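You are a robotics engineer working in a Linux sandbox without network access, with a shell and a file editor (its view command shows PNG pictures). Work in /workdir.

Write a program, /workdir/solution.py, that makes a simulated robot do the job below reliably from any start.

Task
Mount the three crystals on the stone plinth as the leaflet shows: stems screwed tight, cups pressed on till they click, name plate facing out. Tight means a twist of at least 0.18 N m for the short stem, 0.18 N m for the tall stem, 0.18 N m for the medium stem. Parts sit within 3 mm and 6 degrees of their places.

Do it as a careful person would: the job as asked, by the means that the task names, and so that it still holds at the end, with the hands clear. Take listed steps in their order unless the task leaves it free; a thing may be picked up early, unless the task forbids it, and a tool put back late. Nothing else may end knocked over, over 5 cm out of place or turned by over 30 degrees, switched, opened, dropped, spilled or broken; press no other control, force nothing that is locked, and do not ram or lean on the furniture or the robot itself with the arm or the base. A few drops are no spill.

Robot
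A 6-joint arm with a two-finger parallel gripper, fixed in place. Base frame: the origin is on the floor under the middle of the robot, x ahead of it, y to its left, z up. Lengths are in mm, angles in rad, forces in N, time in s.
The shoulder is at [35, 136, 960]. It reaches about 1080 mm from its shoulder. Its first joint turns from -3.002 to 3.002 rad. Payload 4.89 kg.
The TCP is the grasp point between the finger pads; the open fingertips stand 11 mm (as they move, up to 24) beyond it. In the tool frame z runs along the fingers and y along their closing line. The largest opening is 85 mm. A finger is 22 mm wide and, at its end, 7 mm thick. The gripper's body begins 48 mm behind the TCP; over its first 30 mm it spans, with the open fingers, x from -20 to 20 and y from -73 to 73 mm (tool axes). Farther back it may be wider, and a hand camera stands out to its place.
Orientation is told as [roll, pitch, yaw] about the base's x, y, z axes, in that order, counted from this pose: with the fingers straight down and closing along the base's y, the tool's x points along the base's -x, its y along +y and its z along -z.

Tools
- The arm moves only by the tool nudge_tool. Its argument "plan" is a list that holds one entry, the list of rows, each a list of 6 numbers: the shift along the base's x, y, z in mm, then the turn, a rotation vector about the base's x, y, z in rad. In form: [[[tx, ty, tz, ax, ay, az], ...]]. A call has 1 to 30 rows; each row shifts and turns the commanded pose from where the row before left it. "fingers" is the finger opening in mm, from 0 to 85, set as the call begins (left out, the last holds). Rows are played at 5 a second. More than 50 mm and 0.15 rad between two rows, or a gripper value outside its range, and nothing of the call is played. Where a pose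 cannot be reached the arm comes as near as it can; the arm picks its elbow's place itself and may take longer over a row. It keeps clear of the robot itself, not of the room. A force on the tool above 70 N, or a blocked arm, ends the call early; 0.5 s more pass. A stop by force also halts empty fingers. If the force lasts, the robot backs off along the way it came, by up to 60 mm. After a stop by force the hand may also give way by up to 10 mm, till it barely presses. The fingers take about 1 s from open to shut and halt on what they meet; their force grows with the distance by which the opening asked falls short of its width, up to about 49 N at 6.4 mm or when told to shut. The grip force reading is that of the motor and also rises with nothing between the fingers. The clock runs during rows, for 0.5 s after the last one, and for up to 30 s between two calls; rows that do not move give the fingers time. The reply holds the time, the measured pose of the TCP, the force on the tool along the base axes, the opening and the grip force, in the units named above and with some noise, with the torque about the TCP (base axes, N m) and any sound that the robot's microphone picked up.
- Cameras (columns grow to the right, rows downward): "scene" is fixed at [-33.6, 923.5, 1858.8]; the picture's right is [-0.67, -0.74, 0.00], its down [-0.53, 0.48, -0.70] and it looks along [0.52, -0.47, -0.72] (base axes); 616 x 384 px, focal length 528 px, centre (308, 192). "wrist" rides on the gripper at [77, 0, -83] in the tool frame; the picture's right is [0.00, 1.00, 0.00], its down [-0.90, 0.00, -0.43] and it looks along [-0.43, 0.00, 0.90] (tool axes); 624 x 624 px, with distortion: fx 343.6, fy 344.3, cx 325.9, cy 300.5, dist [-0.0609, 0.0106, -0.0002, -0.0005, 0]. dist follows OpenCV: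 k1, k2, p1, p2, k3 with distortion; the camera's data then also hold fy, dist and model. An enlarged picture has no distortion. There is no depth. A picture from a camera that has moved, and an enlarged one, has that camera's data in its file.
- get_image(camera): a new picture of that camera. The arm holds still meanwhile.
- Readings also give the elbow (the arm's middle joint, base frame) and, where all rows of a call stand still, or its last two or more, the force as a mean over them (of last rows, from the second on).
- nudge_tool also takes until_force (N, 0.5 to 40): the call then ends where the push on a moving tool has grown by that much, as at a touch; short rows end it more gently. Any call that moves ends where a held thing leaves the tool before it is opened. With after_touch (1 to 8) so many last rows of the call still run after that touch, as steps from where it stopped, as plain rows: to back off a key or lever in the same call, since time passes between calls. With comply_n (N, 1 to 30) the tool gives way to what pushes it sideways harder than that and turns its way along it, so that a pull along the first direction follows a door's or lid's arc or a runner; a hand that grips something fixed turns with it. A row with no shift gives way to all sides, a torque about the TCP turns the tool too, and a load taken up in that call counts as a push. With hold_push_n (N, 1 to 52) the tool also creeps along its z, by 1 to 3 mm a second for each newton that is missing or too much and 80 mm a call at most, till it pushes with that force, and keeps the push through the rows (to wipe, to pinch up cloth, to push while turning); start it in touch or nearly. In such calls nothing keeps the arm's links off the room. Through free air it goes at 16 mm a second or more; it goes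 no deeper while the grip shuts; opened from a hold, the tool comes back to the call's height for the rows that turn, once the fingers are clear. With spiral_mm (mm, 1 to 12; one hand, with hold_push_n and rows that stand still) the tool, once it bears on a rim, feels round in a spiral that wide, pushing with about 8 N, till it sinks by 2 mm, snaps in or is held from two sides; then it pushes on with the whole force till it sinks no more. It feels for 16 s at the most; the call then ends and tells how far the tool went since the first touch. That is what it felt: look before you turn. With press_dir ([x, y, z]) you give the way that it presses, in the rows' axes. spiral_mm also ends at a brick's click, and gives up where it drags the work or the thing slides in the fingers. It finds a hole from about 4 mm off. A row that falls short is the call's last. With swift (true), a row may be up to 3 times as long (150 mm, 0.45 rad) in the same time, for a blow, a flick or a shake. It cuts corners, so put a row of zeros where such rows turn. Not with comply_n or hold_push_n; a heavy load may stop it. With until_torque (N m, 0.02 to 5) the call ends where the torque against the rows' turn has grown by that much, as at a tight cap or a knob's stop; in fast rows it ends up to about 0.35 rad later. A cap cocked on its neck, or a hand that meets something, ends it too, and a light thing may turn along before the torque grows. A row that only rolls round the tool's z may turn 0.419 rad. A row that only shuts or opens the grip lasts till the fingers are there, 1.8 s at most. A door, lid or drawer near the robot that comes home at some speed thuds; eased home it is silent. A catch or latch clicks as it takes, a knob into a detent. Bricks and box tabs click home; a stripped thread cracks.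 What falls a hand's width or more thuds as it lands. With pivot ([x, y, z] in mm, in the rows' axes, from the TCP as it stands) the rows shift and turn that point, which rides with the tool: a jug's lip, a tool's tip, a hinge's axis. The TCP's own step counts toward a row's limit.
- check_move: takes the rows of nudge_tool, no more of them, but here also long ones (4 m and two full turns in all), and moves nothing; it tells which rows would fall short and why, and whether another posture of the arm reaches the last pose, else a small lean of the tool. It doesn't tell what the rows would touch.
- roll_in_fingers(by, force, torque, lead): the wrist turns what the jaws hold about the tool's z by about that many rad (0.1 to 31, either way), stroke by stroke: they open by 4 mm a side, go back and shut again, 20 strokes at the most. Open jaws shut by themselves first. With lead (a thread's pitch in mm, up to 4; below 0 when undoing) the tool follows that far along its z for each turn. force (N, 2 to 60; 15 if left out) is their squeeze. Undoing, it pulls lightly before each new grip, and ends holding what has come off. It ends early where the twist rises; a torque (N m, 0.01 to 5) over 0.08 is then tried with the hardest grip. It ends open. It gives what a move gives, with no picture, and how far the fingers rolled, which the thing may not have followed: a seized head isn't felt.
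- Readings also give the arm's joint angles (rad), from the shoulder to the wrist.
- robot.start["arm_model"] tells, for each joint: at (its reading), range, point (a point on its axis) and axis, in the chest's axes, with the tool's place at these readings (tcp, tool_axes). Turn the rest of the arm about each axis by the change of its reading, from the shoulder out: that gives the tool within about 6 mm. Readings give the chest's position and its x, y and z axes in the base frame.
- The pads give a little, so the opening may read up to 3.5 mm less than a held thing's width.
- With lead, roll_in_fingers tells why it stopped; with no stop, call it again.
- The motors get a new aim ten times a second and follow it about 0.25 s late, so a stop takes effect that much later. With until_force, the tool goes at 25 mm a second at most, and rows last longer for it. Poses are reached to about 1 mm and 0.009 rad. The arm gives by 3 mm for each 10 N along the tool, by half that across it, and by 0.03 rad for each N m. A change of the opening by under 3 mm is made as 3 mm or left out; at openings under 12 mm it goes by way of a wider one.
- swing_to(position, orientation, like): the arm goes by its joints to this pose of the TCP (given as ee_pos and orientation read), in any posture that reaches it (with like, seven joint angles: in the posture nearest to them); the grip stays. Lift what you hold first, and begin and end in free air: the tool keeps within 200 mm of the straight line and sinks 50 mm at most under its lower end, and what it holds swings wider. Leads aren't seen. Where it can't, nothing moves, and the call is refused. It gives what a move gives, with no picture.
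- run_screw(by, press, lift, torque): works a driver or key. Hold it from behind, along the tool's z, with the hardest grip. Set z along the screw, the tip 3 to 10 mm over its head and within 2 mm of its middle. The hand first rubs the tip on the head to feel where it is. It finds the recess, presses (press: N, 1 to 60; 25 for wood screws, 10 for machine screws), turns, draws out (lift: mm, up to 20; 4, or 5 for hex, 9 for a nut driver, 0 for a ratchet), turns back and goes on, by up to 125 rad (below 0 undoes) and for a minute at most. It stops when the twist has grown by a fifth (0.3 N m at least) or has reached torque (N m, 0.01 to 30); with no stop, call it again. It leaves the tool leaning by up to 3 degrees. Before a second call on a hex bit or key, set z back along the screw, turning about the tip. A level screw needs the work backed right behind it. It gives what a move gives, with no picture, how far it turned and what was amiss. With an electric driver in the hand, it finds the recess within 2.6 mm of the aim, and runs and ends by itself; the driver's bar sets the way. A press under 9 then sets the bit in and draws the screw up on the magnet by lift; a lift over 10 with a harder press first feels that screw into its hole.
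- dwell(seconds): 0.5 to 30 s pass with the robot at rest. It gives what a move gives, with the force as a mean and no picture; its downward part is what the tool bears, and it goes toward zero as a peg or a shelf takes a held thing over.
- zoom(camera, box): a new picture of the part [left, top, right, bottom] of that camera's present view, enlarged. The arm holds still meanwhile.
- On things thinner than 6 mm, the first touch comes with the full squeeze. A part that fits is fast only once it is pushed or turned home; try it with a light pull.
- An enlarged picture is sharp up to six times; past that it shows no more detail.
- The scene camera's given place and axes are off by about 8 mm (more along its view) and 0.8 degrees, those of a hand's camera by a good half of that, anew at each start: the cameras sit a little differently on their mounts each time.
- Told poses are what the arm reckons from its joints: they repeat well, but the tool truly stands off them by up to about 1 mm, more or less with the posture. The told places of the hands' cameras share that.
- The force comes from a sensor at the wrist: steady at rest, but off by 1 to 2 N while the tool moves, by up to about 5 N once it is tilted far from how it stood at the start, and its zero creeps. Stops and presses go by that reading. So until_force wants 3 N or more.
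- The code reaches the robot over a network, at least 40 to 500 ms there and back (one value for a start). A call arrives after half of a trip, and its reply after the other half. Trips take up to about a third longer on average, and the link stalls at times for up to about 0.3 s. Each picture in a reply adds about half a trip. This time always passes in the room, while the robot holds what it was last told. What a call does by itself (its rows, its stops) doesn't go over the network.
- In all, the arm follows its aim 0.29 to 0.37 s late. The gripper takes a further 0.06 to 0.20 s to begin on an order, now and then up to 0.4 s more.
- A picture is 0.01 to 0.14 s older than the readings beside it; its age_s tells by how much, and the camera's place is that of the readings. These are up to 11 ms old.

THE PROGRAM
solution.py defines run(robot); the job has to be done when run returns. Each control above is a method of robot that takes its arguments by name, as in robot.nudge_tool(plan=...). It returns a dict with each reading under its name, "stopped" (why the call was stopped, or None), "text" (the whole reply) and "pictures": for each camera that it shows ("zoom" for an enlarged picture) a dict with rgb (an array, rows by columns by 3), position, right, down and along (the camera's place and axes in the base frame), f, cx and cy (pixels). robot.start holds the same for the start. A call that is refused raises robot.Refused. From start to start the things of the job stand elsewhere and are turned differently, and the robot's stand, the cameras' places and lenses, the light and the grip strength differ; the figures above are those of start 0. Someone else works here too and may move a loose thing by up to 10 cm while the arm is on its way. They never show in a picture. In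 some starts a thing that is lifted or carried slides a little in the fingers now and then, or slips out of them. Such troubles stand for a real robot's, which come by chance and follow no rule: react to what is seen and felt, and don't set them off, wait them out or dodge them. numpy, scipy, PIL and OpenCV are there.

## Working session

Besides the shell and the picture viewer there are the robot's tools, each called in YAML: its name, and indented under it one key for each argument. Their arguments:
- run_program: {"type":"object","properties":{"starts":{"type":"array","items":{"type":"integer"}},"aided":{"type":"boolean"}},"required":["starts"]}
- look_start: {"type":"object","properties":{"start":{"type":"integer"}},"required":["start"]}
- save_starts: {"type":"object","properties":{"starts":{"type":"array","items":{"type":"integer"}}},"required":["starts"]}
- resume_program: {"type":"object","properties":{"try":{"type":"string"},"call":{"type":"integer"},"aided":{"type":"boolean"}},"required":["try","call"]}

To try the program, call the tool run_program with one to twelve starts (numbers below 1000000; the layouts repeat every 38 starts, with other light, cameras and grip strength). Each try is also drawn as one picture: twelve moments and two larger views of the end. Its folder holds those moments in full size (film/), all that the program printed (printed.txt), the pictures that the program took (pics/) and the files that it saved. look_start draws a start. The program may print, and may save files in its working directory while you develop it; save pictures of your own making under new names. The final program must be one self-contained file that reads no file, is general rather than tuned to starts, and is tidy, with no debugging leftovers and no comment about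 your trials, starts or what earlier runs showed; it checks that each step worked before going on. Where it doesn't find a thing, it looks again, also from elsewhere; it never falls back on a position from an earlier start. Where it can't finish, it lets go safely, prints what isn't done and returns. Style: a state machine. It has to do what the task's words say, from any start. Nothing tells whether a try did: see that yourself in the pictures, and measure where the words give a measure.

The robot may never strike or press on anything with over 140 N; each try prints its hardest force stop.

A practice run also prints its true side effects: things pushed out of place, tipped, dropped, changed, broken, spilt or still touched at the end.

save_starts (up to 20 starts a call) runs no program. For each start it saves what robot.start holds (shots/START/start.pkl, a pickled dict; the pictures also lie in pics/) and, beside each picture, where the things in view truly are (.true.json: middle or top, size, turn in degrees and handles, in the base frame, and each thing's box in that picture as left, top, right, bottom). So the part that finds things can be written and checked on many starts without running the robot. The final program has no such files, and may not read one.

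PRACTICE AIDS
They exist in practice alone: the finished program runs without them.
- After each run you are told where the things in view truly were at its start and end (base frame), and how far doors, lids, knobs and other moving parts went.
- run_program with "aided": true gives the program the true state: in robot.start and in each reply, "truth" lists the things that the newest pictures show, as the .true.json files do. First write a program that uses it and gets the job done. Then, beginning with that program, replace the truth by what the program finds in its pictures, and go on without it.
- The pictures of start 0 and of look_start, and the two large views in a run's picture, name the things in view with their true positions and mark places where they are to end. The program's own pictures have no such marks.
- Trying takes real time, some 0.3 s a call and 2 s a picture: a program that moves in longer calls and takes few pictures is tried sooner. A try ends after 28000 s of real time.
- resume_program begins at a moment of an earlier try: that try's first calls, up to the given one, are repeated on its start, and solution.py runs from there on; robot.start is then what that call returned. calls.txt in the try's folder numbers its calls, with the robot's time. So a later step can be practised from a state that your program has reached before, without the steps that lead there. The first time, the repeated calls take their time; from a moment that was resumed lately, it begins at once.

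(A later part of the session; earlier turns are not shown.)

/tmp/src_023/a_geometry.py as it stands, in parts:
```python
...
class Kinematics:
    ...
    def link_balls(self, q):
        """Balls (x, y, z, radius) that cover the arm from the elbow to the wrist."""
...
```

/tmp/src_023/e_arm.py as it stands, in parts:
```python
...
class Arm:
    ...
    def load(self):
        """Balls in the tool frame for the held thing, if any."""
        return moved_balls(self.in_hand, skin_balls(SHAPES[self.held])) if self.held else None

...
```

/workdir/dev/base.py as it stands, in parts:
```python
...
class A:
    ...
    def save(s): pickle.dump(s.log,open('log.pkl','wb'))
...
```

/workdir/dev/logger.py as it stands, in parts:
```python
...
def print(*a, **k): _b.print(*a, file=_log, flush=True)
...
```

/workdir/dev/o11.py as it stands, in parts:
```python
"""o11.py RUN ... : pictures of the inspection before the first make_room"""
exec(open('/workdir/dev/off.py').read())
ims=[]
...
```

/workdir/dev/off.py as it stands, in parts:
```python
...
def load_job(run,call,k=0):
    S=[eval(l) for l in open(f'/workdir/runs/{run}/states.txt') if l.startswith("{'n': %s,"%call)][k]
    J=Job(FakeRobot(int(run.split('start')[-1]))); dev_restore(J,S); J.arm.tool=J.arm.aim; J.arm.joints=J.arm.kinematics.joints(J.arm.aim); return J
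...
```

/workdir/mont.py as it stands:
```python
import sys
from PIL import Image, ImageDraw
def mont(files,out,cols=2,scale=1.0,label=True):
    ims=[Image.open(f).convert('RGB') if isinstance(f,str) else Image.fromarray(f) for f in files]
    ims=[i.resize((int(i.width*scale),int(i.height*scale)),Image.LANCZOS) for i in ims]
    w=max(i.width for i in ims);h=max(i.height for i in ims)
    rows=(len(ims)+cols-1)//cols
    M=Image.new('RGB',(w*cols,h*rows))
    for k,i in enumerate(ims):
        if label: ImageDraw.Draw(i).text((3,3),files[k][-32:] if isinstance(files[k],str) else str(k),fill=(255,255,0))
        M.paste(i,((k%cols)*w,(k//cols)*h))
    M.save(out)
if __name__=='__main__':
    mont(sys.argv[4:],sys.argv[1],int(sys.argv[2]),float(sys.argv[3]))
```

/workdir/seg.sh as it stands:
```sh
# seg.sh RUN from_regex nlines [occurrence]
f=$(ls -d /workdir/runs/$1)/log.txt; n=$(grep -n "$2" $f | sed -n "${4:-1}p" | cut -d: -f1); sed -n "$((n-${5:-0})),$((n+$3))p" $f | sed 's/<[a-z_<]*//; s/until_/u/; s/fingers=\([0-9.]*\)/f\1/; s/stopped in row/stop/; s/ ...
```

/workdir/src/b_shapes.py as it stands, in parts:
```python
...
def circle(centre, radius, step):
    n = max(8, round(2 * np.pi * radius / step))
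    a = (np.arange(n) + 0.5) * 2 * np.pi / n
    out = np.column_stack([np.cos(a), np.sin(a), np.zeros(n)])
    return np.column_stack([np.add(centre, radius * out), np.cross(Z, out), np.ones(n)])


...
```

```bash
cd /workdir && cat src/e_arm.py
```

```text
# ---------------------------------------------------------------- moving the arm

EMPTY = 0.8  # shut fingers that read less than this hold nothing


def steps_between(a, b, stride, swing):
    """Poses on the straight way from a to b, without a."""
    shift, spin = b.p - a.p, turn_vector(b.R @ a.R.T)
    n = int(max(np.linalg.norm(shift) / stride, np.linalg.norm(spin) / swing)) + 1
    return [Pose(a.p + shift * k / n, turn(spin * k / n) @ a.R) for k in range(1, n + 1)]


class Arm:
    """The robot's controls, with the commanded pose tracked and paths kept clear of the scene."""

    def __init__(self, robot, scene):
        self.robot, self.scene = robot, scene
        self.kinematics = Kinematics(robot.start)
        self.lens = robot.start["pictures"]["wrist"]
        self.optics = Optics()
        self.held = None
        self.in_hand = None
        self.heard = ""
        self._read(robot.start)
        self.home = self.aim = self.tool

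    def _read(self, reply):
        self.tool = Pose(reply["ee_pos"], Rotation.from_euler("xyz", reply["orientation"]).as_matrix() @ FINGERS_DOWN)
        self.gap = float(np.clip(reply["finger_gap"], 0, 85))
        self.force = np.array(reply.get("mean force") or reply["contact_force"])
        self.moment = np.array(reply["moment"])
        self.joints = np.delete(reply["joint angles"], 2)

    def call(self, control, **arguments):
        try:
            reply = getattr(self.robot, control)(**arguments)
        except self.robot.Refused as refusal:
            self.aim = self.tool
            raise Trouble(f"{control} was refused: {refusal}") from refusal
        self.heard += " ".join(row for row in reply["text"].splitlines() if row.startswith("heard"))
        if "ee_pos" in reply:
            self._read(reply)
            if reply["stopped"] or "hold_push_n" in arguments:
                self.aim = self.tool
            if self.held and ("left the tool" in (reply["stopped"] or "") or self.gap < EMPTY):
                self._slipped()
        return reply

    def _slipped(self):
        """Shuts the fingers to feel whether a thing that slipped is gone or has only slid."""
        name, self.held = self.held, None
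        self.fingers(0, 3)
        if self.gap >= EMPTY:
            self.held = name
            raise Trouble(f"the {name} slid in the fingers")
        del self.scene.poses[name]
        raise Lost(f"the {name} left the fingers", self.tool.p)

    def play(self, poses, rest=0, **options):
        """Runs through the poses and rests some rows. Tells why it stopped early, or None."""
        poses = list(poses)
        poses += [poses[-1] if poses else self.aim] * rest
        for first in range(0, len(poses), 30):
            rows = []
            for pose in poses[first:first + 30]:
                shift = np.round(pose.p - self.aim.p, 1)  # rows count in steps of 0.1 mm and 0.01 degrees
                spin = np.radians(np.round(np.degrees(turn_vector(pose.R @ self.aim.R.T)), 2))
                rows.append([*shift.tolist(), *spin.tolist()])
                self.aim = Pose(self.aim.p + shift, turn(spin) @ self.aim.R)
            stopped = self.call("nudge_tool", plan=[rows], **options)["stopped"]
            if stopped:
                return stopped
        return None

    def straight(self, goal, stride=20.0, swing=0.1, **options):
        return self.play(steps_between(self.aim, goal, stride, swing), **options)

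    def fingers(self, opening, rest=1):
        self.play([], rest, fingers=float(np.clip(opening, 0, 85)))

    def settle(self, goal, point=(0, 0, 20)):
        """In free air, trims the aim until a point of the tool frame is where the goal has it."""
        for _ in range(3):
            spin = turn_vector(goal.R @ self.tool.R.T)
            spin = 0.7 * spin * (np.linalg.norm(spin) > 0.008)
            shift = goal.at(point) - Pose(self.tool.p, turn(spin) @ self.tool.R).at(point)
            if not spin.any() and np.linalg.norm(shift * [1, 1, 0.5]) < 0.65:
                break
            if np.linalg.norm(shift) > 15:
                raise Trouble("the arm did not get where it was sent")
            self.play([Pose(self.aim.p + 0.7 * shift, turn(spin) @ self.aim.R)], rest=1)
        self.aim = goal

    def wrist(self, pose=None):
        """The wrist's angles at a pose, or as they are now."""
        q = self.kinematics.joints(pose) if pose else self.joints
        if q is None:
            raise Trouble("a pose is out of reach")
        return self.kinematics.wrist_angles(q)

    def load(self):
        """Balls in the tool frame for the held thing, if any."""
        return moved_balls(self.in_hand, skin_balls(SHAPES[self.held])) if self.held else None

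    def bodies(self, tool, gap, load=None, spare=1.0):
        """Balls for the fingers, the hand, the arm and a load (tool frame); None if out of easy reach."""
        q = self.kinematics.easy_joints(tool, spare)
        if q is None:
            return None
        hand = moved_balls(tool, hand_balls(gap))
        fine = hand[:, 3] < 6
        return [hand[fine], hand[~fine], self.kinematics.link_balls(q)] + ([] if load is None else [moved_balls(tool, load)])

    def room(self, obstacles, tool, gap, load=None, spare=1.0, enough=40.0):
        bodies = self.bodies(tool, gap, load, spare)
        return -np.inf if bodies is None else obstacles.gap(*bodies, enough=enough)

    def _within_reach(self, point, wrist):
        inward = -unit((point - self.kinematics.base) * [1, 1, 0])
        for back in range(0, 300, 8):
            pose = self.kinematics.posed(point + back * inward, wrist)
            if self.kinematics.easy_joints(pose, 0.5) is not None:
                break
        return pose

    def route(self, goal, gap):
        """The lowest clear way to the goal: up, across and down. If need be it bends toward the arm's home."""
        first, last, load = self.wrist(), self.wrist(goal), self.load()
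        stride, swing, margin = (25, 0.1, 12) if self.held else (42, 0.12, 25)
        obstacles = {wanted: self.scene.obstacles((self.held,), leeway=wanted + 2) for wanted in (margin, margin / 3)}

        def room(pose, wanted=margin / 3):
            return self.room(obstacles[wanted], pose, gap, load, 0.2, wanted)

        def leg(a, b, from_wrist, to_wrist):
            turning = np.linalg.norm(to_wrist - from_wrist) + abs(wrapped(yaw_of(b) - yaw_of(a)))
            n = int(max(np.linalg.norm(b - a) / stride, turning / swing)) + 1
            return [self._within_reach(a + t * (b - a), from_wrist + t * (to_wrist - from_wrist))
                    for t in np.arange(1, n + 1) / n]

        leaving, arriving = room(self.aim) - 1.0, room(goal) - 1.0
        if arriving < -3:
            raise Trouble("there is no room where the hand should go")
        low, high = sorted((self.aim.p[2], goal.p[2]))
        levels = [*np.arange(low, high, 40), *np.arange(high, high + 330, 15)]
        for bend, level in itertools.product((0, 0.15, 0.4), levels):
            a, b = (np.append((end.p + bend * (self.home.p - end.p))[:2], max(level, end.p[2])) for end in (self.aim, goal))
            up, across, down = leg(self.aim.p, a, first, first), leg(a, b, first, last), leg(b, goal.p, last, last)
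            if (all(room(pose, margin) >= margin for pose in [across[-1], up[-1], *across])
                    and all(room(pose) >= leaving for pose in up) and all(room(pose) >= arriving for pose in down)):
                way = [self.aim]
                for pose in up + across + down[:-1] + [goal]:
                    if np.linalg.norm(pose.at(100 * np.eye(3)) - way[-1].at(100 * np.eye(3))) > 0.05:
                        way += steps_between(way[-1], pose, 49, 0.148)
                return way[1:]
        raise Trouble("there is no clear way")

    def travel(self, goal, opening=None):
        """Goes to the goal through free air. Empty fingers take the opening as soon as there is room for it."""
        change = not self.held and opening is not None and abs(opening - self.gap) > 1
        early = change and (opening < self.gap or self.room(self.scene.obstacles(), self.aim, opening, spare=0) > 15)
        options = {"fingers": float(opening)} if early else {}
        stopped = self.play(self.route(goal, max(self.gap, opening) if early else self.gap), rest=1, **options)
        if stopped or np.linalg.norm(self.tool.p - goal.p) > 12:
            self.aim = self.tool
            raise Trouble(f"the arm was held up on its way ({stopped})")
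        if change and abs(opening - self.gap) > 1.5:
            self.fingers(opening)

    def back_off(self):
        """Rises out of any touch, as far as the arm reaches and nothing is above."""
        obstacles = self.scene.obstacles((self.held,))
        if self.room(obstacles, self.aim, self.gap, self.load(), spare=0) < 12:
            self.straight(self._within_reach(self.aim.p + 25 * Z, self.wrist()), stride=5.0, until_force=20.0)

    def picture(self, box):
        reply = self.call("zoom", camera="wrist", box=[int(v) for v in box])
        return View.of(reply["pictures"]["zoom"], self.optics, self.gap)

    def close_up(self, point, radius):
        """An enlarged picture of what lies within radius of a point."""
        x, y, depth = (self.tool @ CAMERA @ self.optics.offset).local(point)
        size = len(self.lens["rgb"])
        half = np.clip(self.lens["f"] * radius / max(depth, 1), size / 12, size / 2)
        u, v = np.clip(self.lens["f"] * np.array([x, y]) / max(depth, 1) + [self.lens["cx"], self.lens["cy"]],
                       half, size - half)
        return self.picture([u - half, v - half, u + half, v + half])

    def look_past(self, point, radius):
        """A close-up without what the held thing covers."""
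        view = self.close_up(point, radius)
        if self.held:
            view.hide(self.tool.at(self.load()[:, :3]), round(0.03 * view.focal))
        return view

    def viewpoint(self, point, wrist, distance):
        """The tool pose that has the point in the free part of the picture, or None if it is not safe."""
        pose = self.kinematics.posed(point, wrist, CAMERA.p + distance * unit(np.array([-0.15, 0, 1])))
        return pose if self.room(self.scene.obstacles((self.held,)), pose, 85, self.load()) > 28 else None
```

```bash
cd /workdir && cat src/f_survey.py
```

```text
# ---------------------------------------------------------------- finding things

SURE, POSSIBLE = 0.43, 0.28  # likenesses at which a thing counts as found, and as worth a closer look
RIM = 20.0  # the bench's wooden rim, which looks much like brass, is searched apart


def level_attitudes(height=0.0, period=2 * np.pi, step=0.07):
    return [level_pose(height * Z, yaw) for yaw in np.arange(0, period, step)]


def is_upright(pose):
    return bool(pose.axis[2] > 0.999)


def resting_attitudes(shape, heights, leaning):
    """The ways a round thing can lie with its lowest point at one of these heights, if asked also propped up."""
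    if isinstance(shape, Ball):
        return [Pose(height * Z) for height in heights]
    corners = np.array([(side * (r + x), 0, z + end * half) for x, _, z, r, _, half, _ in shape.solids
                        for side in (-1, 1) for end in (-1, 1)])
    hull = cv2.convexHull(np.float32(corners[:, ::2]))[:, 0].astype(float)
    centre = shape.patch.mean(0) * Z
    tilts = list(np.linspace(0, np.pi, 13)) if leaning else []
    for a, b in zip(hull, np.roll(hull, -1, axis=0)):
        along, length = unit(b - a), np.linalg.norm(b - a)
        if a[0] + b[0] > -0.1 and length > 11 and -4 < (centre[::2] - a) @ along < length + 4 and not leaning:
            tilts.append(np.arctan2(along[1], along[0]))
    attitudes = []
    for tilt in tilts:
        tipped = turn(tilt * Y)
        count = int(np.pi * max(shape.height, 2 * shape.radius) * abs(np.sin(tilt)) / 6.5)
        yaws = np.arange(count) * 2 * np.pi / count if count else np.arange(0, shape.symmetry or 0.1, 0.35)
        for yaw, height in itertools.product(yaws, heights):
            foot = -(tipped @ centre) * [1, 1, 0] + (height - np.min(corners @ tipped[2])) * Z
            attitudes.append(level_pose((0, 0, 0), yaw) @ Pose(foot, tipped))
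    return attitudes


def ends_in(holder, offsets, leans=(0,)):
    """The poses of the name plate standing on one end in its holder, at these offsets along the slot."""
    return [holder @ facing @ Pose(R=turn(lean * X)) @ Pose((x - 15 * side, 0, 45), turn(side * np.pi / 2 * Y))
            for x, lean, facing, side in itertools.product(offsets, leans, (Pose(), HALF_TURN), (-1, 1))]


def lettering(pose, views, heights):
    """From 0 (blank) to 1: how plainly letters show at these heights on the name plate's front; 0.5 if out of sight."""
    points = pose.at([(x, -1.5, z) for z in heights for x in np.arange(-32, 32, 0.5)])
    found = []
    for view in views:
        seen = view.sees(points)
        if seen.mean() > 0.6 and -unit(pose.local(view.camera.p))[1] > max(0.25, 0.65 * view.grain(pose.p)):
            light = np.log(sample(view.rgb, view.project(points)).mean(1) + 12).reshape(len(heights), -1)
            ripple = ndimage.uniform_filter1d(light, 3) - ndimage.uniform_filter1d(light, 17)
            found.append(np.median(np.abs(ripple.ravel()[seen])))
    return ramp(np.mean(found), 0.05, 0.12) if found else 0.5


def read_name_plate(score, pose, views):
    """Turns a fit of the name plate so that its title line is at the top, and marks it down if its front is blank."""
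    flips = pose, pose.turned(turn(np.pi * pose.R[:, 1]), pose.at(SHAPES["name plate"].middle))
    titles = [lettering(flip, views, (21, 22.5, 24)) for flip in flips]
    return score * min(1.0, 0.4 + 1.2 * max(titles)), flips[int(titles[1] > titles[0] + 0.2)]


class Surveyor:
    """Looks for things with the hand camera and keeps the scene up to date."""

    def __init__(self, arm, scene):
        self.arm, self.scene = arm, scene
        self.wide = []
        self.doubted = collections.defaultdict(list)  # places where a thing was believed to be, and was not had

    def doubt(self, name):
        self.doubted[name].append(self.scene.poses.pop(name).at(SHAPES[name].middle))

    def weighed(self, name, score, pose):
        """Marks a likeness down toward the merely possible for each time that its place has led nowhere."""
        times = sum(np.linalg.norm(pose.at(SHAPES[name].middle) - point) < 20 for point in self.doubted[name])
        return min(score, POSSIBLE + (score - POSSIBLE) * 0.5 ** times)

    def spots(self, views, shape, near, radius, step, height, least=0.5):
        """Places on the bench near a point above which one of the thing's colours is seen at that height."""
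        bench = self.scene.bench
        x, y, _ = bench.frame.local(near)
        steps = np.arange(-radius, radius, step)
        points = grid(bench.frame, x + steps, y + steps)
        keep = (bench.inset(points) > -10) & (np.linalg.norm((points - near)[..., :2], axis=2) < radius)
        kinds = {shape.colour_from(shape.middle + side) for side in (Y, -Y)}
        tone = sum(mosaic(views, points + height * Z, kind)[0] for kind in kinds)
        return points[keep & (tone > least)]

    def find_flat(self, name, views, near, radius, grain, attitudes, least=0.5):
        """The best (likeness, pose) pairs for a level thing."""
        shape = SHAPES[name]
        spots = self.spots(views, shape, near, radius, 2 * grain, attitudes[0].at(shape.patch.mean(0))[2], least)
        found = []
        for pose in sweep(shape, views, spots, attitudes, grain, 8, 3):
            chosen = best_views(views, pose.at(shape.patch), 5)
            pose = fit(shape, pose, chosen, LEVEL, grain * np.array([1.5, 1.0, 0.6, 0.3, 0.15]))
            found.append((likeness(shape, pose, chosen, grain / 3, min(2.5, len(views) / 3), strict=True), pose))
        return sorted(found, key=lambda entry: -entry[0]) or [(0.0, Pose())]

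    def overview(self, swing):
        """From high up, finds the bench and roughly the plinth and the leaflet."""
        arm, scene = self.arm, self.scene
        fixed = arm.robot.start["pictures"]["scene"]
        watched = fixed["position"] + fixed["along"] * (BENCH_HEIGHT - fixed["position"][2]) / fixed["along"][2]
        ahead = yaw_of(watched) + swing
        self.wide = []
        for lean in (0.5, 0.0, -0.5):
            R = turn(ahead * Z) @ turn(lean * X) @ turn(-0.25 * Y) @ FINGERS_DOWN
            arm.travel(Pose(520 * heading(ahead) + (BENCH_HEIGHT + 640) * Z - R @ CAMERA.p, R), 85)
            self.wide.append(arm.picture([0, 0, *arm.lens["rgb"].shape[1::-1]]))
        self.read_overview(750 * heading(ahead))

    def read_overview(self, near):
        scene = self.scene
        scene.bench = Bench.seen_in(self.wide, self.arm.optics, near)
        score, pose = self.find_flat("plinth", self.wide[1:2], near, 500, 4.0, level_attitudes(), 0.3)[0]
        if score < 0.3:
            raise Trouble("the plinth is not in view")
        scene.poses["plinth"] = pose
        facing = [level_pose((0, 0, 0), yaw_of(-scene.bench.frame.R[:, 1]) + a) for a in np.arange(-0.6, 0.6, 0.04)]
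        for name, radius in (("leaflet", 550), ("other leaflet", 1200)):
            for score, pose in self.find_flat(name, self.wide, near, radius, 6.0, facing, 0.1):
                if score > 0.25 and (name == "leaflet" or np.linalg.norm(pose.p - near) > 550):
                    scene.poses[name] = pose
                    break

    def measure_plinth(self):
        """Looks at the plinth from all round, which also tells how the camera sits on the hand."""
        arm, scene = self.arm, self.scene
        top = scene.poses["plinth"].at(PLINTH_TOP * Z)
        views = []
        for pitch, lean, spin in ((-0.1, -0.4, 0), (0.1, 0.1, -1.4), (-0.3, 0, -2.6), (-0.55, 0, 0),
                                  (-0.1, 0.4, 0.4), (0.0, -0.1, 1.6), (-0.3, 0.1, 2.6)):
            options = (arm.viewpoint(top, (pitch - more, lean, spin), distance)
                       for more in (0, 0.15, 0.3, 0.45) for distance in (300, 350, 400, 450, 500))
            pose = next((pose for pose in options if pose), None)
            if pose:
                arm.travel(pose)
                views.append(arm.close_up(top, 155))
        self.read_plinth(views)

    def read_plinth(self, views):
        scene = self.scene
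        plinth = calibrate(self.arm.optics, scene.poses["plinth"], views + self.wide)
        if len(views) < 4 or likeness(SHAPES["plinth"], plinth, views) < 0.5:
            raise Trouble("the plinth could not be measured")
        scene.poses["plinth"] = plinth
        for view, name in itertools.product(self.wide, scene.poses.keys() - {"plinth"}):
            view.hide(scene.poses[name].at(LEAFLET.edges[:, :3]), 9)
        scene.bench = Bench.seen_in(self.wide, self.arm.optics, scene.bench.frame.p)
        scene.bench.frame.p[2] = plinth.p[2]

    def fly_over(self, twist):
        """Overlapping pictures of the bench on both sides of the plinth."""
        arm, bench = self.arm, self.scene.bench
        middle = bench.frame.local(self.scene.poses["plinth"].p)[1]
        ys = np.linspace(max(middle - 350, bench.low[1] + 200), min(middle + 370, bench.high[1] - 200), 5)
        views = []
        for x, y in [(bench.low[0] + 140, y) for y in ys] + [(bench.low[0] + 340, y) for y in ys[::-1]]:
            point = bench.frame.at((x, y, 0))
            spin = wrapped(yaw_of(bench.frame.R[:, 0]) - yaw_of(point)) + 0.15 + twist / 2
            options = (arm.viewpoint(point, (pitch, lean, spin), distance) for lean in (0, -0.2, 0.2)
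                       for pitch in (0.05, -0.1, -0.25, -0.4, -0.55) for distance in (440, 490, 540))
            pose = next((pose for pose in options if pose), None)
            if pose:
                arm.travel(pose, 85)
                views += [arm.picture([0, 0, 350, 350]), arm.picture([274, 0, 624, 350])]
        return views

    def search(self, near, twist):
        """Looks over the bench, and closely round a point if one is given; finds all that is not where it was."""
        scene = self.scene
        views = []
        if near is not None:
            with contextlib.suppress(Trouble):
                views += self.look_round(np.append(near[:2], scene.bench.level + 20), 170, 360, twist)
        self.read_bench(views + self.fly_over(twist))

    def read_bench(self, views):
        scene = self.scene
        self.follow_plinth(views)
        for name in scene.poses.keys() & {*FIXTURES, *SEATS} - set(scene.mounted):
            if self.judge(name, scene.poses[name], views) < SURE:
                del scene.poses[name]
        scene.clutter = scene.clutter[:0]
        if scene.due and scene.due not in scene.poses:
            for pose in (scene.seats(scene.due)[0].shifted(up * Z) for up in (5.0, 2.5, 0.0)):
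                if self.judge(scene.due, pose, views) > SURE + 0.1:
                    scene.poses[scene.due] = pose
        self.read_fixtures(views)
        scores = self.read_parts([name for name in SEATS if name not in scene.poses], views, scene.poses["plinth"].p, 620)
        print("PARTS", {k[:4]: round(v, 2) for k, v in scores.items()})  # DEV
        self.read_clutter(views + self.wide)

    @contextlib.contextmanager
    def screened(self, name, views):
        """For a while, leaves out of the views what other known things hide of this one."""
        screens = self.scene.screens(name, self.arm.held)
        for view in views:
            view.screens = screens
        yield
        for view in views:
            view.screens = None

    def judge(self, name, pose, views):
        """The likeness of a thing at, or within a hair of, a pose."""
        shape = SHAPES[name]
        chosen = best_views(views, pose.at(shape.patch), 6)
        with self.screened(name, chosen):
            pose = fit(shape, pose, chosen, UPRIGHT, (1.2, 0.8, 0.5))
            score = likeness(shape, pose, chosen, strict=True)
            if name == "name plate":
                score, _ = read_name_plate(score, pose, chosen)
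        print("JUDGE", name, round(score, 2))  # DEV
        return self.weighed(name, score, pose)

    def follow_plinth(self, views):
        """Finds the plinth again if it has been moved."""
        old = self.scene.poses["plinth"]
        still = self.judge("plinth", old, views)
        if still < 0.6:
            score, pose = max(((self.judge("plinth", pose, views), pose) for _, pose in self.find_flat(
                "plinth", views, old.p, 200, 3.0, [Pose(R=turn(a * Z) @ old.R) for a in np.arange(-1.2, 1.2, 0.05)], -1)),
                key=lambda entry: entry[0])
            if score > max(still + 0.05, POSSIBLE):
                self.scene.move_plinth(pose)

    def read_fixtures(self, views):
        """Finds the two boards, the name plate in its holder and the step plate on its rest."""
        poses = self.scene.poses
        for name, least, attitudes in (
                ("crystal board", 0.3, level_attitudes()), ("peg board", 0.3, level_attitudes(0, np.pi)),
                ("step plate", 0.58, level_attitudes(REST_TOP, np.pi)), ("plate rest", 0.3, level_attitudes(0, np.pi))):
            found = [] if name in poses else self.find_flat(name, views, poses["plinth"].p, 520, 3.0, attitudes)
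            print("FLAT", name, [round(score, 2) for score, _ in found])  # DEV
            found = [(score, pose) for score, pose in found if score > least and self.scene.overlap(name, pose) < 0.1]
            if name == "crystal board":
                found = [(likeness(SHAPES[name], pose, views, strict=True)
                          * (0.2 + likeness(SHAPES["name plate"], pose @ HOLDER, views, 1.0, strict=True)), pose)
                         for _, board in found for pose in (board, board @ HALF_TURN)]
            if found:
                poses[name] = max(found, key=lambda entry: entry[0])[1]
                if name == "step plate":
                    poses.setdefault("plate rest", poses[name].shifted(-REST_TOP * Z))
        if "name plate" not in poses and "crystal board" in poses:
            if self.judge("name plate", poses["crystal board"] @ HOLDER, views) > SURE:
                poses["name plate"] = poses["crystal board"] @ HOLDER

    def stray_plates(self, name, views, near, radius):
        """(likeness, pose) pairs for a plate that is off its usual place, perhaps aslant on something."""
        shape, scene, rough, found = SHAPES[name], self.scene, [], []
        rests = [Pose()] if name == "step plate" else [LYING, LYING @ HALF_TURN]
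        slopes = [(0, 0), (0.1, 0), (0.25, 0), (0, 0.4)] + [(0, 1.0), (0, np.pi / 2)] * (name == "name plate")
        for level in (0, BOARD_TOP, REST_TOP, PLINTH_TOP + 3, STUD_TOP):
            spots = self.spots(views, shape, near, radius, 6.0, level + 5)
            spots = spots[(scene.ground(spots, 25) >= min(level, BOARD_TOP if level <= REST_TOP else PLINTH_TOP))
                          & (scene.ground(spots, -15) <= level) & (scene.bench.inset(spots) > RIM)]
            for rest, (pitch, roll) in itertools.product(rests, slopes):
                aslant, propped = Pose(R=turn(pitch * Y + roll * X)) @ rest, 0 < pitch + roll < np.pi / 2
                lift = level - aslant.at(skin_balls(shape)[:, :3])[:, 2].min()
                attitudes = [attitude @ aslant for attitude in level_attitudes(lift, np.pi * (1 + bool(pitch or roll)), 8 / shape.size)]
                fitting = spots if propped else spots[scene.ground(spots, 10) <= level]
                rough += sweep(shape, views, fitting, attitudes, 3.0, 3 if propped else 6, 5,
                               lambda at: scene.overlap(name, at) < 0.3)
        if name == "name plate" and "crystal board" in scene.poses:
            rough += ends_in(scene.poses["crystal board"] @ HOLDER, range(-30, 31, 10), (-0.2, -0.1, 0, 0.1, 0.2))[::2]
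        for pose in rough:
            chosen = best_views(views, pose.at(shape.patch), 6)
            pose = fit(shape, pose, chosen, FREE, (4, 3, 2, 1.5, 1))
            if likeness(shape, pose, chosen, 1.0, 2.5, strict=True) > 0.2:
                with self.screened(name, chosen):
                    pose = fit(shape, pose, chosen, FREE, (2, 1.5, 1, 0.6, 0.4))
                    entry = likeness(shape, pose, chosen, least=2.5, strict=True), pose
                    found.append(read_name_plate(*entry, chosen) if name == "name plate" else entry)
        return [(score, pose) for score, pose in found
                if scene.could_rest(name, pose) and scene.bench.inset(pose.at(shape.middle)) > RIM]

    def round_parts(self, name, views, near, radius, leaning):
        """(likeness, pose) pairs for a round part."""
        shape, scene = SHAPES[name], self.scene
        spots = self.spots(views, shape, near, radius, 3.0, min(20.0, shape.height / 2), 0.4)
        raised, outer = scene.ground(spots, 25), scene.bench.inset(spots) < RIM
        rough = []
        for level, at_rim in set(zip(raised, outer)):
            attitudes = resting_attitudes(shape, np.unique([0, min(level, BOARD_TOP), level]), leaning)
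            for upright, group in itertools.groupby(sorted(attitudes, key=is_upright), is_upright):
                rough += sweep(shape, views, spots[(raised == level) & (outer == at_rim)], list(group), 1.5,
                               4 if upright or level > BOARD_TOP else 9, allowed=lambda at: scene.overlap(name, at) < 0.3)
        found = []
        for pose in rough:
            chosen = best_views(views, pose.at(shape.patch[::6]), 6)
            for spreads in ((2.5, 1.8, 1.2, 0.8), (1.2, 0.8, 0.6, 0.5, 0.4)):
                pose = fit(shape, pose, chosen, FREE, spreads)
                score = likeness(shape, pose, chosen, least=2.5, strict=True)
                if score < 0.18 or not scene.could_rest(name, pose):
                    break
            else:
                found.append((score, pose))
        return found

    def candidates(self, name, views, near, radius, leaning):
        """(likeness, pose) pairs for a loose part, the best first."""
        if name in WAISTS:
            found = self.round_parts(name, views, near, radius, leaning)
        else:
            found = [] if leaning else self.stray_plates(name, views, near, radius)
        found = sorted(((self.weighed(name, *entry), entry[1]) for entry in found), key=lambda entry: -entry[0])
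        return [(score, pose) for k, (score, pose) in enumerate(found)
                if all(np.linalg.norm(pose.p - other.p) > 5 for _, other in found[:k])]

    def read_parts(self, names, views, near, radius):
        """Finds loose parts so that no two share a place. Doubtful ones are sought again in every attitude."""
        poses, scores = self.scene.poses, dict.fromkeys(names, 0.0)
        for leaning in (False, True):
            doubtful = [name for name in names if scores[name] < SURE]
            kept = {name: [(scores[name], poses.pop(name))] for name in doubtful if name in poses}
            choices = [{}]
            for name in doubtful:
                found = kept.get(name, []) * leaning + self.candidates(name, views, near, radius, leaning)[:6]
                choices += [{**chosen, name: (score, pose)} for chosen in choices for score, pose in found
                            if all(shared(name, pose, other, there) < 0.12 for other, (_, there) in chosen.items())]
                choices = sorted(choices, key=lambda chosen: -sum(score ** 3 for score, _ in chosen.values()))[:200]
            for name, (scores[name], pose) in choices[0].items():
                if scores[name] > POSSIBLE:
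                    poses[name] = pose
        return scores

    def read_clutter(self, views):
        """Marks what else stands on the bench: columns behind which no view shows the bare top."""
        scene, bench = self.scene, self.scene.bench
        points = grid(bench.frame, *(np.arange(a + 45, b - 45, 8.0) for a, b in zip(bench.low, bench.high)))
        filled, heights = np.ones(points.shape[:2], bool), np.zeros(points.shape[:2])
        for height in range(4, 125, 12):
            bare, seen = mosaic(views, points + height * Z, "bench")
            filled &= (bare < 0.2) & (seen >= 2)
            heights[filled] = height + 14
        heights = ndimage.maximum_filter(heights * ndimage.binary_opening(heights > 0, np.ones((2, 2))), 2)[1::2, 1::2]
        cells = bench.frame.local(points[1::2, 1::2][heights > 0]) - 4
        scene.clutter = np.reshape([box(12, 12, 0, h, x, y) for (x, y, _), h in zip(cells, heights[heights > 0])], (-1, 7))
        for name, pose in scene.poses.items():
            scene.place(name, pose)

    def look_round(self, point, radius, distance, twist=0.0):
        """Pictures of what is within radius of a point, from up to three sides."""
        arm = self.arm
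        spin = float(np.clip(arm.wrist()[2], -1.0, 1.0))
        options = []
        for pitch, lean in itertools.product((0.2, -0.05, -0.3, -0.55, -0.8), (-0.5, -0.25, 0, 0.25, 0.5)):
            poses = (arm.viewpoint(point, (pitch + twist / 8, lean, spin + twist), distance + more) for more in (0, 60, 120))
            pose = next((pose for pose in poses if pose), None)
            if pose:
                eye = pose.at(CAMERA.p)
                ray = unit(eye - point)
                options.append((pose, ray, min(ray[2], 0.85) - np.linalg.norm(eye - point) / 1000
                                + self.scene.sight(point, eye) / 30))
        if len(options) < 3:
            raise Trouble("there is no place to look from")

        def worth(triple):
            return sum(merit for _, _, merit in triple) + 2.5 * min(
                min(0.75, np.linalg.norm(a[1] - b[1])) for a, b in itertools.combinations(triple, 2))

        views = []
        for pose, _, _ in sorted(max(itertools.combinations(options, 3), key=worth),
                                 key=lambda option: np.linalg.norm(option[0].p - arm.aim.p)):
            arm.travel(pose, 85)
            views.append(arm.look_past(point, radius))
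        return views

    @staticmethod
    def refine(shape, pose, views):
        """The best fit near a pose, with its likeness. What stands nearly plumb is taken to stand plumb."""
        flat = isinstance(shape, Flat)
        starts = [pose] + [pose.shifted(by * pose.axis) for by in ((5,) if flat or is_upright(pose) else (-10, -5, 5, 10))]
        if isinstance(shape, NamePlate):
            foot = pose.at(shape.middle) - np.abs(pose.R[2]) @ shape.solids[0, 3:6] * Z
            starts += [pose.turned(turn(lean * np.cross(Z, pose.R[:, 1])), foot) for lean in (-0.2, -0.1, 0.1, 0.2)]
        if not flat and shape.symmetry:
            starts += [pose @ level_pose((0, 0, 0), k * shape.symmetry / 4) for k in (1, 2, 3)]
        fits = [fit(shape, start, views, FREE, (3, 2.5, 1.8, 1.2, 0.8, 0.5, 0.3)) for start in starts]
        best = max(fits, key=lambda other: likeness(shape, other, views, 0.4))
        starts = [pose] + [best.shifted(by) for by in 1.7 * np.vstack([np.eye(3), -np.eye(3)])]
        fits = [fit(shape, start, views, FREE, (0.8, 0.5, 0.3, 0.3)) for start in starts]
        best = max(fits + [best], key=lambda other: likeness(shape, other, views, 0.4))
        if flat and angle_between(best.axis, Z) < 0.2:
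            level = best.turned(turn_onto(best.axis, Z), best.at(2 * shape.solids[0, :3]))
            level = fit(shape, level, views, UPRIGHT, (0.8, 0.5, 0.3, 0.3))
            best = level if likeness(shape, level, views, 0.4) > 0.8 * likeness(shape, best, views, 0.4) else best
        if angle_between(best.axis, Z) < min(0.08, 3 / shape.size) or isinstance(shape, Ball):
            best = best.turned(turn_onto(best.axis, Z), best.at(shape.middle))
            best = fit(shape, best, views, UPRIGHT, (0.6, 0.4, 0.3))
        return likeness(shape, best, views), best

    def inspect(self, name, twist):
        """Measures a thing from close by, where it is believed to be."""
        shape, pose = SHAPES[name], self.scene.poses.get(name)
        if pose is None:
            raise Lost(f"the {name} is nowhere to be seen")
        views = self.look_round(pose.at(shape.middle), shape.size + 25, max(230, 2.3 * shape.size), twist)
        with self.screened(name, views):
            score, seen = self.refine(shape, pose, views)
            if name == "name plate":
                score, seen = read_name_plate(score, seen, views)
        print("INSPECT", name, round(score, 2), (seen.p - pose.p).round(1), dev_err(name, seen))  # DEV
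        if score < SURE:
            raise Lost(f"the {name} is not where it was", pose.p)
        return seen

    def plinth_in_place(self):
        """Whether one picture from where the hand is shows the plinth where it is believed to be."""
        shape, pose = SHAPES["plinth"], self.scene.poses["plinth"]
        views = [self.arm.look_past(pose.at(shape.middle), 160)]
        with self.screened("plinth", views):
            seen = fit(shape, pose, views, LEVEL)
            score = likeness(shape, seen, views, least=0.01)
        print("PLINTH", round(score, 2), round(apart(shape, pose, seen), 1), dev_err("plinth", pose))  # DEV
        return score > 0.35 and apart(shape, pose, seen) < 2.5

    def remeasure_plinth(self, twist):
        try:
            self.scene.move_plinth(self.inspect("plinth", twist))
        except Lost:
            self.follow_plinth(self.look_round(self.scene.poses["plinth"].p, 260, 450, twist))
            self.scene.move_plinth(self.inspect("plinth", twist))
```

```bash
cd /workdir && grep -n "^def \|^class \|    def \|^[A-Z_]* = \|^[A-Z_, ]* = " src/c_vision.py; cat dev/off.py; cat dev/h_rand.py; cat dev/state.py; python -c "
import pickle,cv2
z=pickle.load(open('runs/025_start16/z.pkl','rb')); print(type(z), len(z))
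"
```

```text
3:def ramp(value, zero, one):
7:def sample(image, uv):
13:class Optics:
16:    def __init__(self):
21:class View:
24:    BINS = 8
26:    def __init__(self, rgb, free, told, focal, centre, optics, blur=0.7):
33:    def of(cls, picture, optics, gap):
44:    def camera(self):
48:    def tool(self):
51:    def hide(self, corners, rim=1):
57:    def project(self, points):
61:    def sees(self, points):
65:    def grain(self, point):
69:    def tones(self):
74:    def _slopes(self):
85:    def _edges(self):
88:    def edges(self, uv):
91:    def colour_map(self, kind):
114:    def colour(self, kind, points):
118:    def plumb(self, level, grain):
140:    def edge_votes(self):
152:def best_views(views, points, count):
159:    def worth(entry):
171:class Trace:
174:    def __init__(self, view, shape, pose, reach):
200:    def _near(self, moved, spread):
203:    def targets(self, moved, spread):
210:    def found(self, spread):
213:    def lever(self, about):
218:def apart(shape, a, b):
223:def traces(views, shape, pose, reach):
227:def solve(found, levers, spread, give):
240:LEVEL = (5, 5, 0, 0, 0, 0.2)
241:UPRIGHT = (5, 5, 5, 0, 0, 0.2)
242:FREE = (5, 5, 5, 0.15, 0.15, 0.15)
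245:def fit(shape, pose, views, give, spreads=(2.5, 1.5, 0.9, 0.5, 0.3), axes=np.eye(3)):
256:def calibrate(optics, plinth, views):
268:def likeness(shape, pose, views, spread=0.6, least=1.0, strict=False):
284:def sweep(shape, views, spots, attitudes, grain, keep, count=4, allowed=lambda pose: True):
"""offline harness: exec src, load a run's pictures"""
import glob,pickle,sys,time,os
sys.path.insert(0,'/workdir')
SRC=''.join(open(f).read() for f in sorted(glob.glob('/workdir/src/[a-z]_*.py')))
open('/tmp/allsrc_%d.py'%os.getpid(),'w').write(SRC)
exec(compile(SRC,'/tmp/allsrc_%d.py'%os.getpid(),'exec'))
TRUTH={}; _f=lambda v,d=1:'['+','.join('%.*f'%(d,x) for x in v)+']'
exec(open('/workdir/dev/state.py').read())
from PIL import Image
from mont import mont
np.set_printoptions(precision=2,suppress=True,linewidth=160)
cv2.setNumThreads(1)
class FakeRobot:
    class Refused(Exception): pass
    def __init__(s,start): s.start=pickle.load(open(f'/workdir/shots/{start%38}/start.pkl','rb'))
class Data:
    def __init__(s,d):
        s.d=d; s.rec=pickle.load(open(d+'/pics.pkl','rb')); s.files=sorted(glob.glob(d+'/pics/*zoom.png'),key=lambda f:int(os.path.basename(f).split('_')[0]))
        s.start=int(d.split('start')[-1]); s.scene=Scene(); s.arm=Arm(FakeRobot(s.start),s.scene); s.sv=Surveyor(s.arm,s.scene)
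    def view(s,k):
        v=View.of(dict(s.rec[k],rgb=np.array(Image.open(s.files[k]).convert('RGB'))),s.arm.optics,min(85,s.rec[k]['gap'])); v.file=s.files[k]; v.k=k; return v
    def idx(s,who):
        out=[]
        for k,r in enumerate(s.rec):
            if who in r['who']: out.append(k)
            elif out: break
        return out
    def views(s,who): return [s.view(k) for k in s.idx(who)]
    def basic(s):
        f=s.arm.robot.start['pictures']['scene']; w=f['position']+f['along']*(740-f['position'][2])/f['along'][2]
        s.sv.wide=s.views('overview'); s.sv.read_overview(750*heading(yaw_of(w))); s.near=s.views('measure_plinth'); s.sv.read_plinth(s.near)
        s.truth=s.rec[s.idx('fly_over')[-1]]['truth']
        return s
def true_flat(t): return level_pose([*t['centre'][:2],t['foot_top_z'][0]],np.radians(t['yaw']))
def draw(v,items,crop=None,size=400):
    im=np.array(Image.open(v.file).convert('RGB')); k=1; o=np.zeros(2)
    if crop is not None:
        c=v.project(crop[0]); r=crop[1]/v.grain(crop[0]); k=size/(2*r); o=c-r
        im=cv2.warpAffine(im,np.array([[k,0,-k*o[0]],[0,k,-k*o[1]]]),(size,size),flags=cv2.INTER_CUBIC)
    for name,pose in items:
        sh=SHAPES[name]; e=sh.outline(pose.local(v.camera.p))
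        for (u,w),wt in zip((v.project(pose.at(e[:,:3]))-o)*k,e[:,6]):
            if abs(u)<3000 and abs(w)<3000: cv2.circle(im,(int(u*8),int(w*8)),7,(0,255,0) if wt>0.5 else (0,200,255),-1,cv2.LINE_AA,3)
    return im
def ortho(v,frame,hx,hy,z,res=0.25):
    im=np.array(Image.open(v.file).convert('RGB'))
    pts=grid(frame,np.arange(-hx,hx,res),np.arange(-hy,hy,res))+z*Z
    im=np.ascontiguousarray(sample(im,v.project(pts)).transpose(1,0,2)[::-1])
    for x in np.arange(-(hx//10)*10,hx,10):
        for y in np.arange(-(hy//10)*10,hy,10): cv2.circle(im,(int((x+hx)/res),int((hy-y)/res)-1),2 if x%50==0 and y%50==0 else 1,(0,255,255) if x%50==0 and y%50==0 else (0,0,255),-1)
    return im
def load_scene(st):
    d=pickle.load(open(f'/workdir/scenes/{st}.pkl','rb')); sc=Scene(); sc.poses={n:Pose(*v) for n,v in d['poses'].items()}; sc.clutter=d['clutter']; b=d['bench']; sc.bench=Bench(Pose(b[0],b[1]),b[2],b[3])
    for n,p in sc.poses.items():
        if n in WAISTS and (p.axis[2]>0.98 or 'ball' in n): p=sc.poses[n]=p.turned(turn_onto(p.axis,Z),p.at(SHAPES[n].middle)); p.p[2]=sc.bench.level+sc.ground(p.p)
    return sc,Arm(FakeRobot(int(st)),sc)
def load_job(run,call,k=0):
    S=[eval(l) for l in open(f'/workdir/runs/{run}/states.txt') if l.startswith("{'n': %s,"%call)][k]
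    J=Job(FakeRobot(int(run.split('start')[-1]))); dev_restore(J,S); J.arm.tool=J.arm.aim; J.arm.joints=J.arm.kinematics.joints(J.arm.aim); return J
def why(J,pose,gap,load=None,spare=0.2,ignore=()):
    arm,sc=J.arm,J.scene; b=arm.bodies(pose,gap,load,spare)
    if b is None: return 'unreachable %s'%arm.kinematics.joints(pose)
    G={n:[(p,SHAPES[n].solids)] for n,p in sc.poses.items() if n!=arm.held and n not in ignore}; G['bench']=[(sc.bench.frame,sc.bench.solids())]
    if len(sc.clutter): G['clutter']=[(sc.bench.frame,sc.clutter)]
    return sorted((round(float(Obstacles(g).gap(x)),1),n,k) for n,g in G.items() for k,x in zip(('fingers','hand','arm','load'),b))[:2]
def states(run): return [eval(l) for l in open(f'/workdir/runs/{run}/states.txt')]
def inspections(run,name):
    """(job, views, truth) for each locate of name"""
    D=Data('/workdir/runs/'+run); S=states(run)
    for a,b in zip(S,S[1:]):
        if a['state']=='locate' and b['name']==name and name in a['poses']:
            J=Job(FakeRobot(D.start)); dev_restore(J,a); D.arm.optics=J.arm.optics
            ks=[k for k,r in enumerate(D.rec) if a['n']<r['n']<=b['n']]
            if ks: TRUTH.update(D.rec[ks[-1]]['truth']); yield J,[D.view(k) for k in ks]
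def searches(run):
    D=Data('/workdir/runs/'+run); S=states(run)
    for a,b in zip(S,S[1:]):
        if a['state']=='search':
            def get(a=a,b=b):
                J=Job(FakeRobot(D.start)); dev_restore(J,a); D.arm.optics=J.arm.optics
                ks=[k for k,r in enumerate(D.rec) if a['n']<r['n']<=b['n']]
                TRUTH.update(D.rec[ks[-1]]['truth']); return J,[D.view(k) for k in ks],{k:Pose(*v) for k,v in b['poses'].items()}
            yield a,get
# dev test: some parts are let fall once, somewhere on their way
_ST=int(_os.getcwd().split('start')[-1]); _RNG=np.random.default_rng(_ST)
_DROP=set(_RNG.choice([n for n in SEATS if 'ball' not in n],4,replace=False))|({'name plate'} if _ST%2 else set())
Job.PATIENCE=9
_carry=Job.carry
def carry(s):
    if s.name not in _DROP: return _carry(s)
    _DROP.discard(s.name); arm=s.arm; name=s.name
    way=arm.route((s.move.goal @ arm.in_hand.inverse()).shifted((HOVER+ENTRY[name])*Z),arm.gap); k=int(_RNG.integers(0,len(way)))
    arm.play(way[:k]); arm.held=None; arm.play(way[k:k+1],2,fingers=min(arm.gap+14,85)); del s.scene.poses[name]
    raise Lost('TEST DROP %s at %s'%(name,arm.tool.p.round()),arm.tool.p)
Job.carry=carry
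# dev: keep / restore the job for resume_program
_N0=[0]
_P=lambda p:p and (p.p.round(3).tolist(),p.R.round(6).tolist())
def dev_state(J,state):
    n=_n[0]+_N0[0]; print('== %s %s (call %d, cpu %.0f, real %.0f)'%(state.__name__,J.name,n,_time.process_time(),_time.time()-_t0))
    if not J.surveyed: return
    sc,arm=J.scene,J.arm; b=sc.bench; m=J.move
    S=dict(n=n,state=state.__name__,poses={k:_P(p) for k,p in sc.poses.items()},clutter=sc.clutter.round(0).astype(int).tolist(),bench=(_P(b.frame),b.low.tolist(),b.high.tolist()),offset=_P(arm.optics.offset),tint=arm.optics.tint.tolist(),held=arm.held,in_hand=_P(arm.in_hand),aim=_P(arm.aim),
        kin={k:np.asarray(v).tolist() for k,v in vars(arm.kinematics).items()},lens={k:float(arm.lens[k]) for k in ('f','cx','cy')},mounted=list(sc.mounted),fastened=list(J.fastened),name=J.name,rest=_P(arm.home),
        move=m and (m.name,_P(m.grip.hand),float(m.grip.width),float(m.grip.slant),float(m.opening),_P(m.goal),m.final),pictured=_P(J.fitter.pictured),clarity=J.fitter.clarity,errands=[(a,None if c is None else list(map(float,c))) for a,c in J.errands],setbacks=J.setbacks,
        near=None if getattr(J.trouble,'near',None) is None else J.trouble.near.tolist())
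    open('states.txt','a').write(repr(S)+'\n')
def dev_restore(J,S):
    sc,arm=J.scene,J.arm; Q=lambda v:v and Pose(v[0],Rotation.from_matrix(v[1]).as_matrix())
    sc.poses={n:Q(v) for n,v in S['poses'].items()}; sc.clutter=np.reshape(S['clutter'],(-1,7)).astype(float); sc.bench=Bench(Q(S['bench'][0]),*S['bench'][1:]); sc.mounted=S['mounted']
    arm.kinematics.__dict__={k:np.array(v) for k,v in S['kin'].items()}; arm.lens=dict(S['lens'],rgb=np.zeros((624,624,3))); arm.optics.offset=Q(S['offset']); arm.optics.tint=np.array(S['tint'])
    arm.held=S['held']; arm.in_hand=Q(S['in_hand']); arm.aim=Q(S['aim']); J.fastened=set(S['fastened']); J.name=S['name']; arm.home=Q(S['rest']); J.surveyed=True; m=S['move']
    J.move=m and Move(0,m[0],Grip(Q(m[1]),m[2],m[3],0),m[4],Q(m[5]),m[6]); J.fitter.pictured=Q(S['pictured']); J.fitter.clarity=S['clarity']; J.errands=[(a,c and np.array(c)) for a,c in S['errands']]; J.setbacks=S['setbacks']
    if S['near']: J.trouble=Lost('',np.array(S['near']))
def dev_first(J,state):
    if 'STATE' not in globals(): return state
    _N0[0]=STATE['n']; dev_restore(J,STATE); J.arm.robot.gap=J.arm.gap
    return globals().get('dev_hook',lambda J,s:s)(J,getattr(J,STATE['state']))
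def dev_err(n,p):
    t=TRUTH.get({'plinth':'stone plinth'}.get(n,n))
    return t and 'err%s tilt %d/%d'%(_f(p.at(t['size'][2]/2*Z)-t['centre']),round(np.degrees(angle_between(p.axis,Z))),t['tilt'])+(' yaw%+.1f'%np.degrees(wrapped(yaw_of(p.R[:,0])-np.radians(t['yaw']))) if 'pl' in n else '') or ''
<class 'tuple'> 2
```

```bash
cd /workdir && python -c "
import pickle,cv2,numpy as np
z=pickle.load(open('runs/025_start16/z.pkl','rb'))
for a in z:
    print(type(a), list(a.keys()) if isinstance(a,dict) else a)
p=z[0] if 'rgb' in z[0] else z[0]['pictures']['zoom']
from PIL import Image
Image.fromarray(np.asarray(p['rgb']).astype('uint8')).save('/tmp/z.png')
"; ./seg.sh 024_start16 'leant on' 6 1 6
```

```text
<class 'dict'> ['position', 'right', 'down', 'along', 'f', 'cx', 'cy', 'age_s', 'rgb']
<class 'numpy.ndarray'> [-0.068  1.035  1.653  3.686  1.962 -2.896]
#751 travel 30 | [840.1,-11.3,800.6] [-0.007,1.047,2.609] F[-0.4,-0.2,-1.9] M[-0.03,-0.13,0.09] g26.0/38 
#752 travel 1 | [840.2,-11.3,800.5] [-0.007,1.045,2.609] F[-0.5,0.1,-2.0] M[-0.03,-0.13,0.08] g26.0/38 
#753 pic229 picture_hold
HOLD amethyst point stay 0.83 0.3 slid 0.83 0.3 held: err[-0.4,0.2,0.7] tilt 0/0 seen: err[-0.4,0.2,0.7] tilt 0/0
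== set_down amethyst point (call 753, cpu 168, real 2160)
#754 hover 4 | [840.3,-11.3,789.2] [-0.007,1.045,2.609] F[-0.2,-0.2,-1.7] M[-0.01,-0.07,0.11] g26.0/38 
#755 lower 14 uforce=4.0| [841.2,-7.8,797.6] [-0.017,1.056,2.601] F[-1.1,0.1,-2.8] M[-0.10,-0.26,0.10] g26.0/38 the forearm leant on something, up to 81 N; hardest press of base, trunk or ar
LOWERED amethyst point 23.0
#756 pic230 picture_hold
HOLD amethyst point stay 0.83 0.1 slid 0.84 0.2 held: err[-0.4,-0.3,1.0] tilt 1/0 seen: err[-0.2,-0.5,1.0] tilt 1/0
Setback: something is under the amethyst point.
== recover amethyst point (call 756, cpu 168, real 2167)
#757 back_off 6 uforce=20.0| [841.7,-7.9,822.6] [-0.017,1.056,2.601] F[-0.3,-0.5,-3.0] M[-0.08,-0.23,0.13] g26.0/38 hardest press of base, trunk or arm so far: 80 N; stops so far: 1
```

View /tmp/z.png

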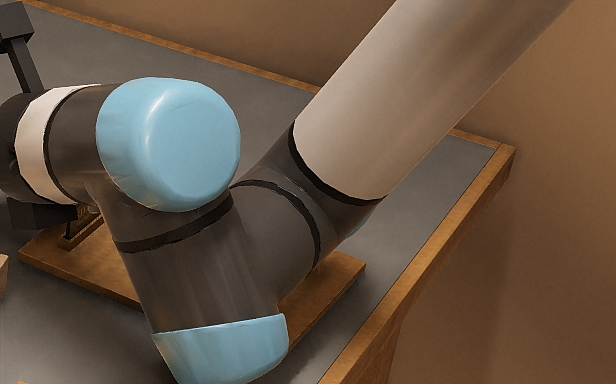

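```bash
cd /workdir && cat > /tmp/ov.py <<'E'
exec(open('/workdir/dev/off.py').read())
p,q=pickle.load(open('runs/025_start16/z.pkl','rb'))
J=load_job('024_start16',753)
K=J.arm.kinematics
B=K.link_balls(np.array(q))
im=np.ascontiguousarray(np.asarray(p['rgb']).astype('uint8'))
im=cv2.copyMakeBorder(im,0,100,0,0,cv2.BORDER_CONSTANT)
R=np.array([p['right'],p['down'],p['along']])
for k,b in enumerate(B):
    x,y,d=R@(b[:3]-p['position'])
    u,v=p['f']*x/d+p['cx'],p['f']*y/d+p['cy']
    cv2.circle(im,(int(u),int(v)),int(p['f']*b[3]/d),(0,255,0),1); cv2.putText(im,str(k),(int(u),int(v)),0,0.5,(255,0,0))
    print(k,b)
Image.fromarray(im).save('/tmp/z.png')
E
python /tmp/ov.py
```

```text
0 [596.   -36.4  824.83  48.  ]
1 [571.52 -34.74 875.17  48.  ]
2 [547.04 -33.07 925.51  48.  ]
3 [522.56 -31.4  975.84  48.  ]
4 [ 498.07  -29.73 1026.18   48.  ]
5 [ 473.59  -28.07 1076.52   48.  ]
6 [ 449.11  -26.4  1126.85   48.  ]
7 [ 424.63  -24.73 1177.19   48.  ]
8 [ 419.53  -99.56 1177.19   48.  ]
9 [ 414.43 -174.39 1177.19   48.  ]
10 [594.64 -56.36 824.83  48.  ]
11 [599.06   8.49 824.83  48.  ]
12 [602.12  53.39 824.83  48.  ]
13 [605.11  97.32 824.83  48.  ]
14 [591.59  98.24 803.82  48.  ]
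15 [632.15  95.48 866.85  48.  ]
```

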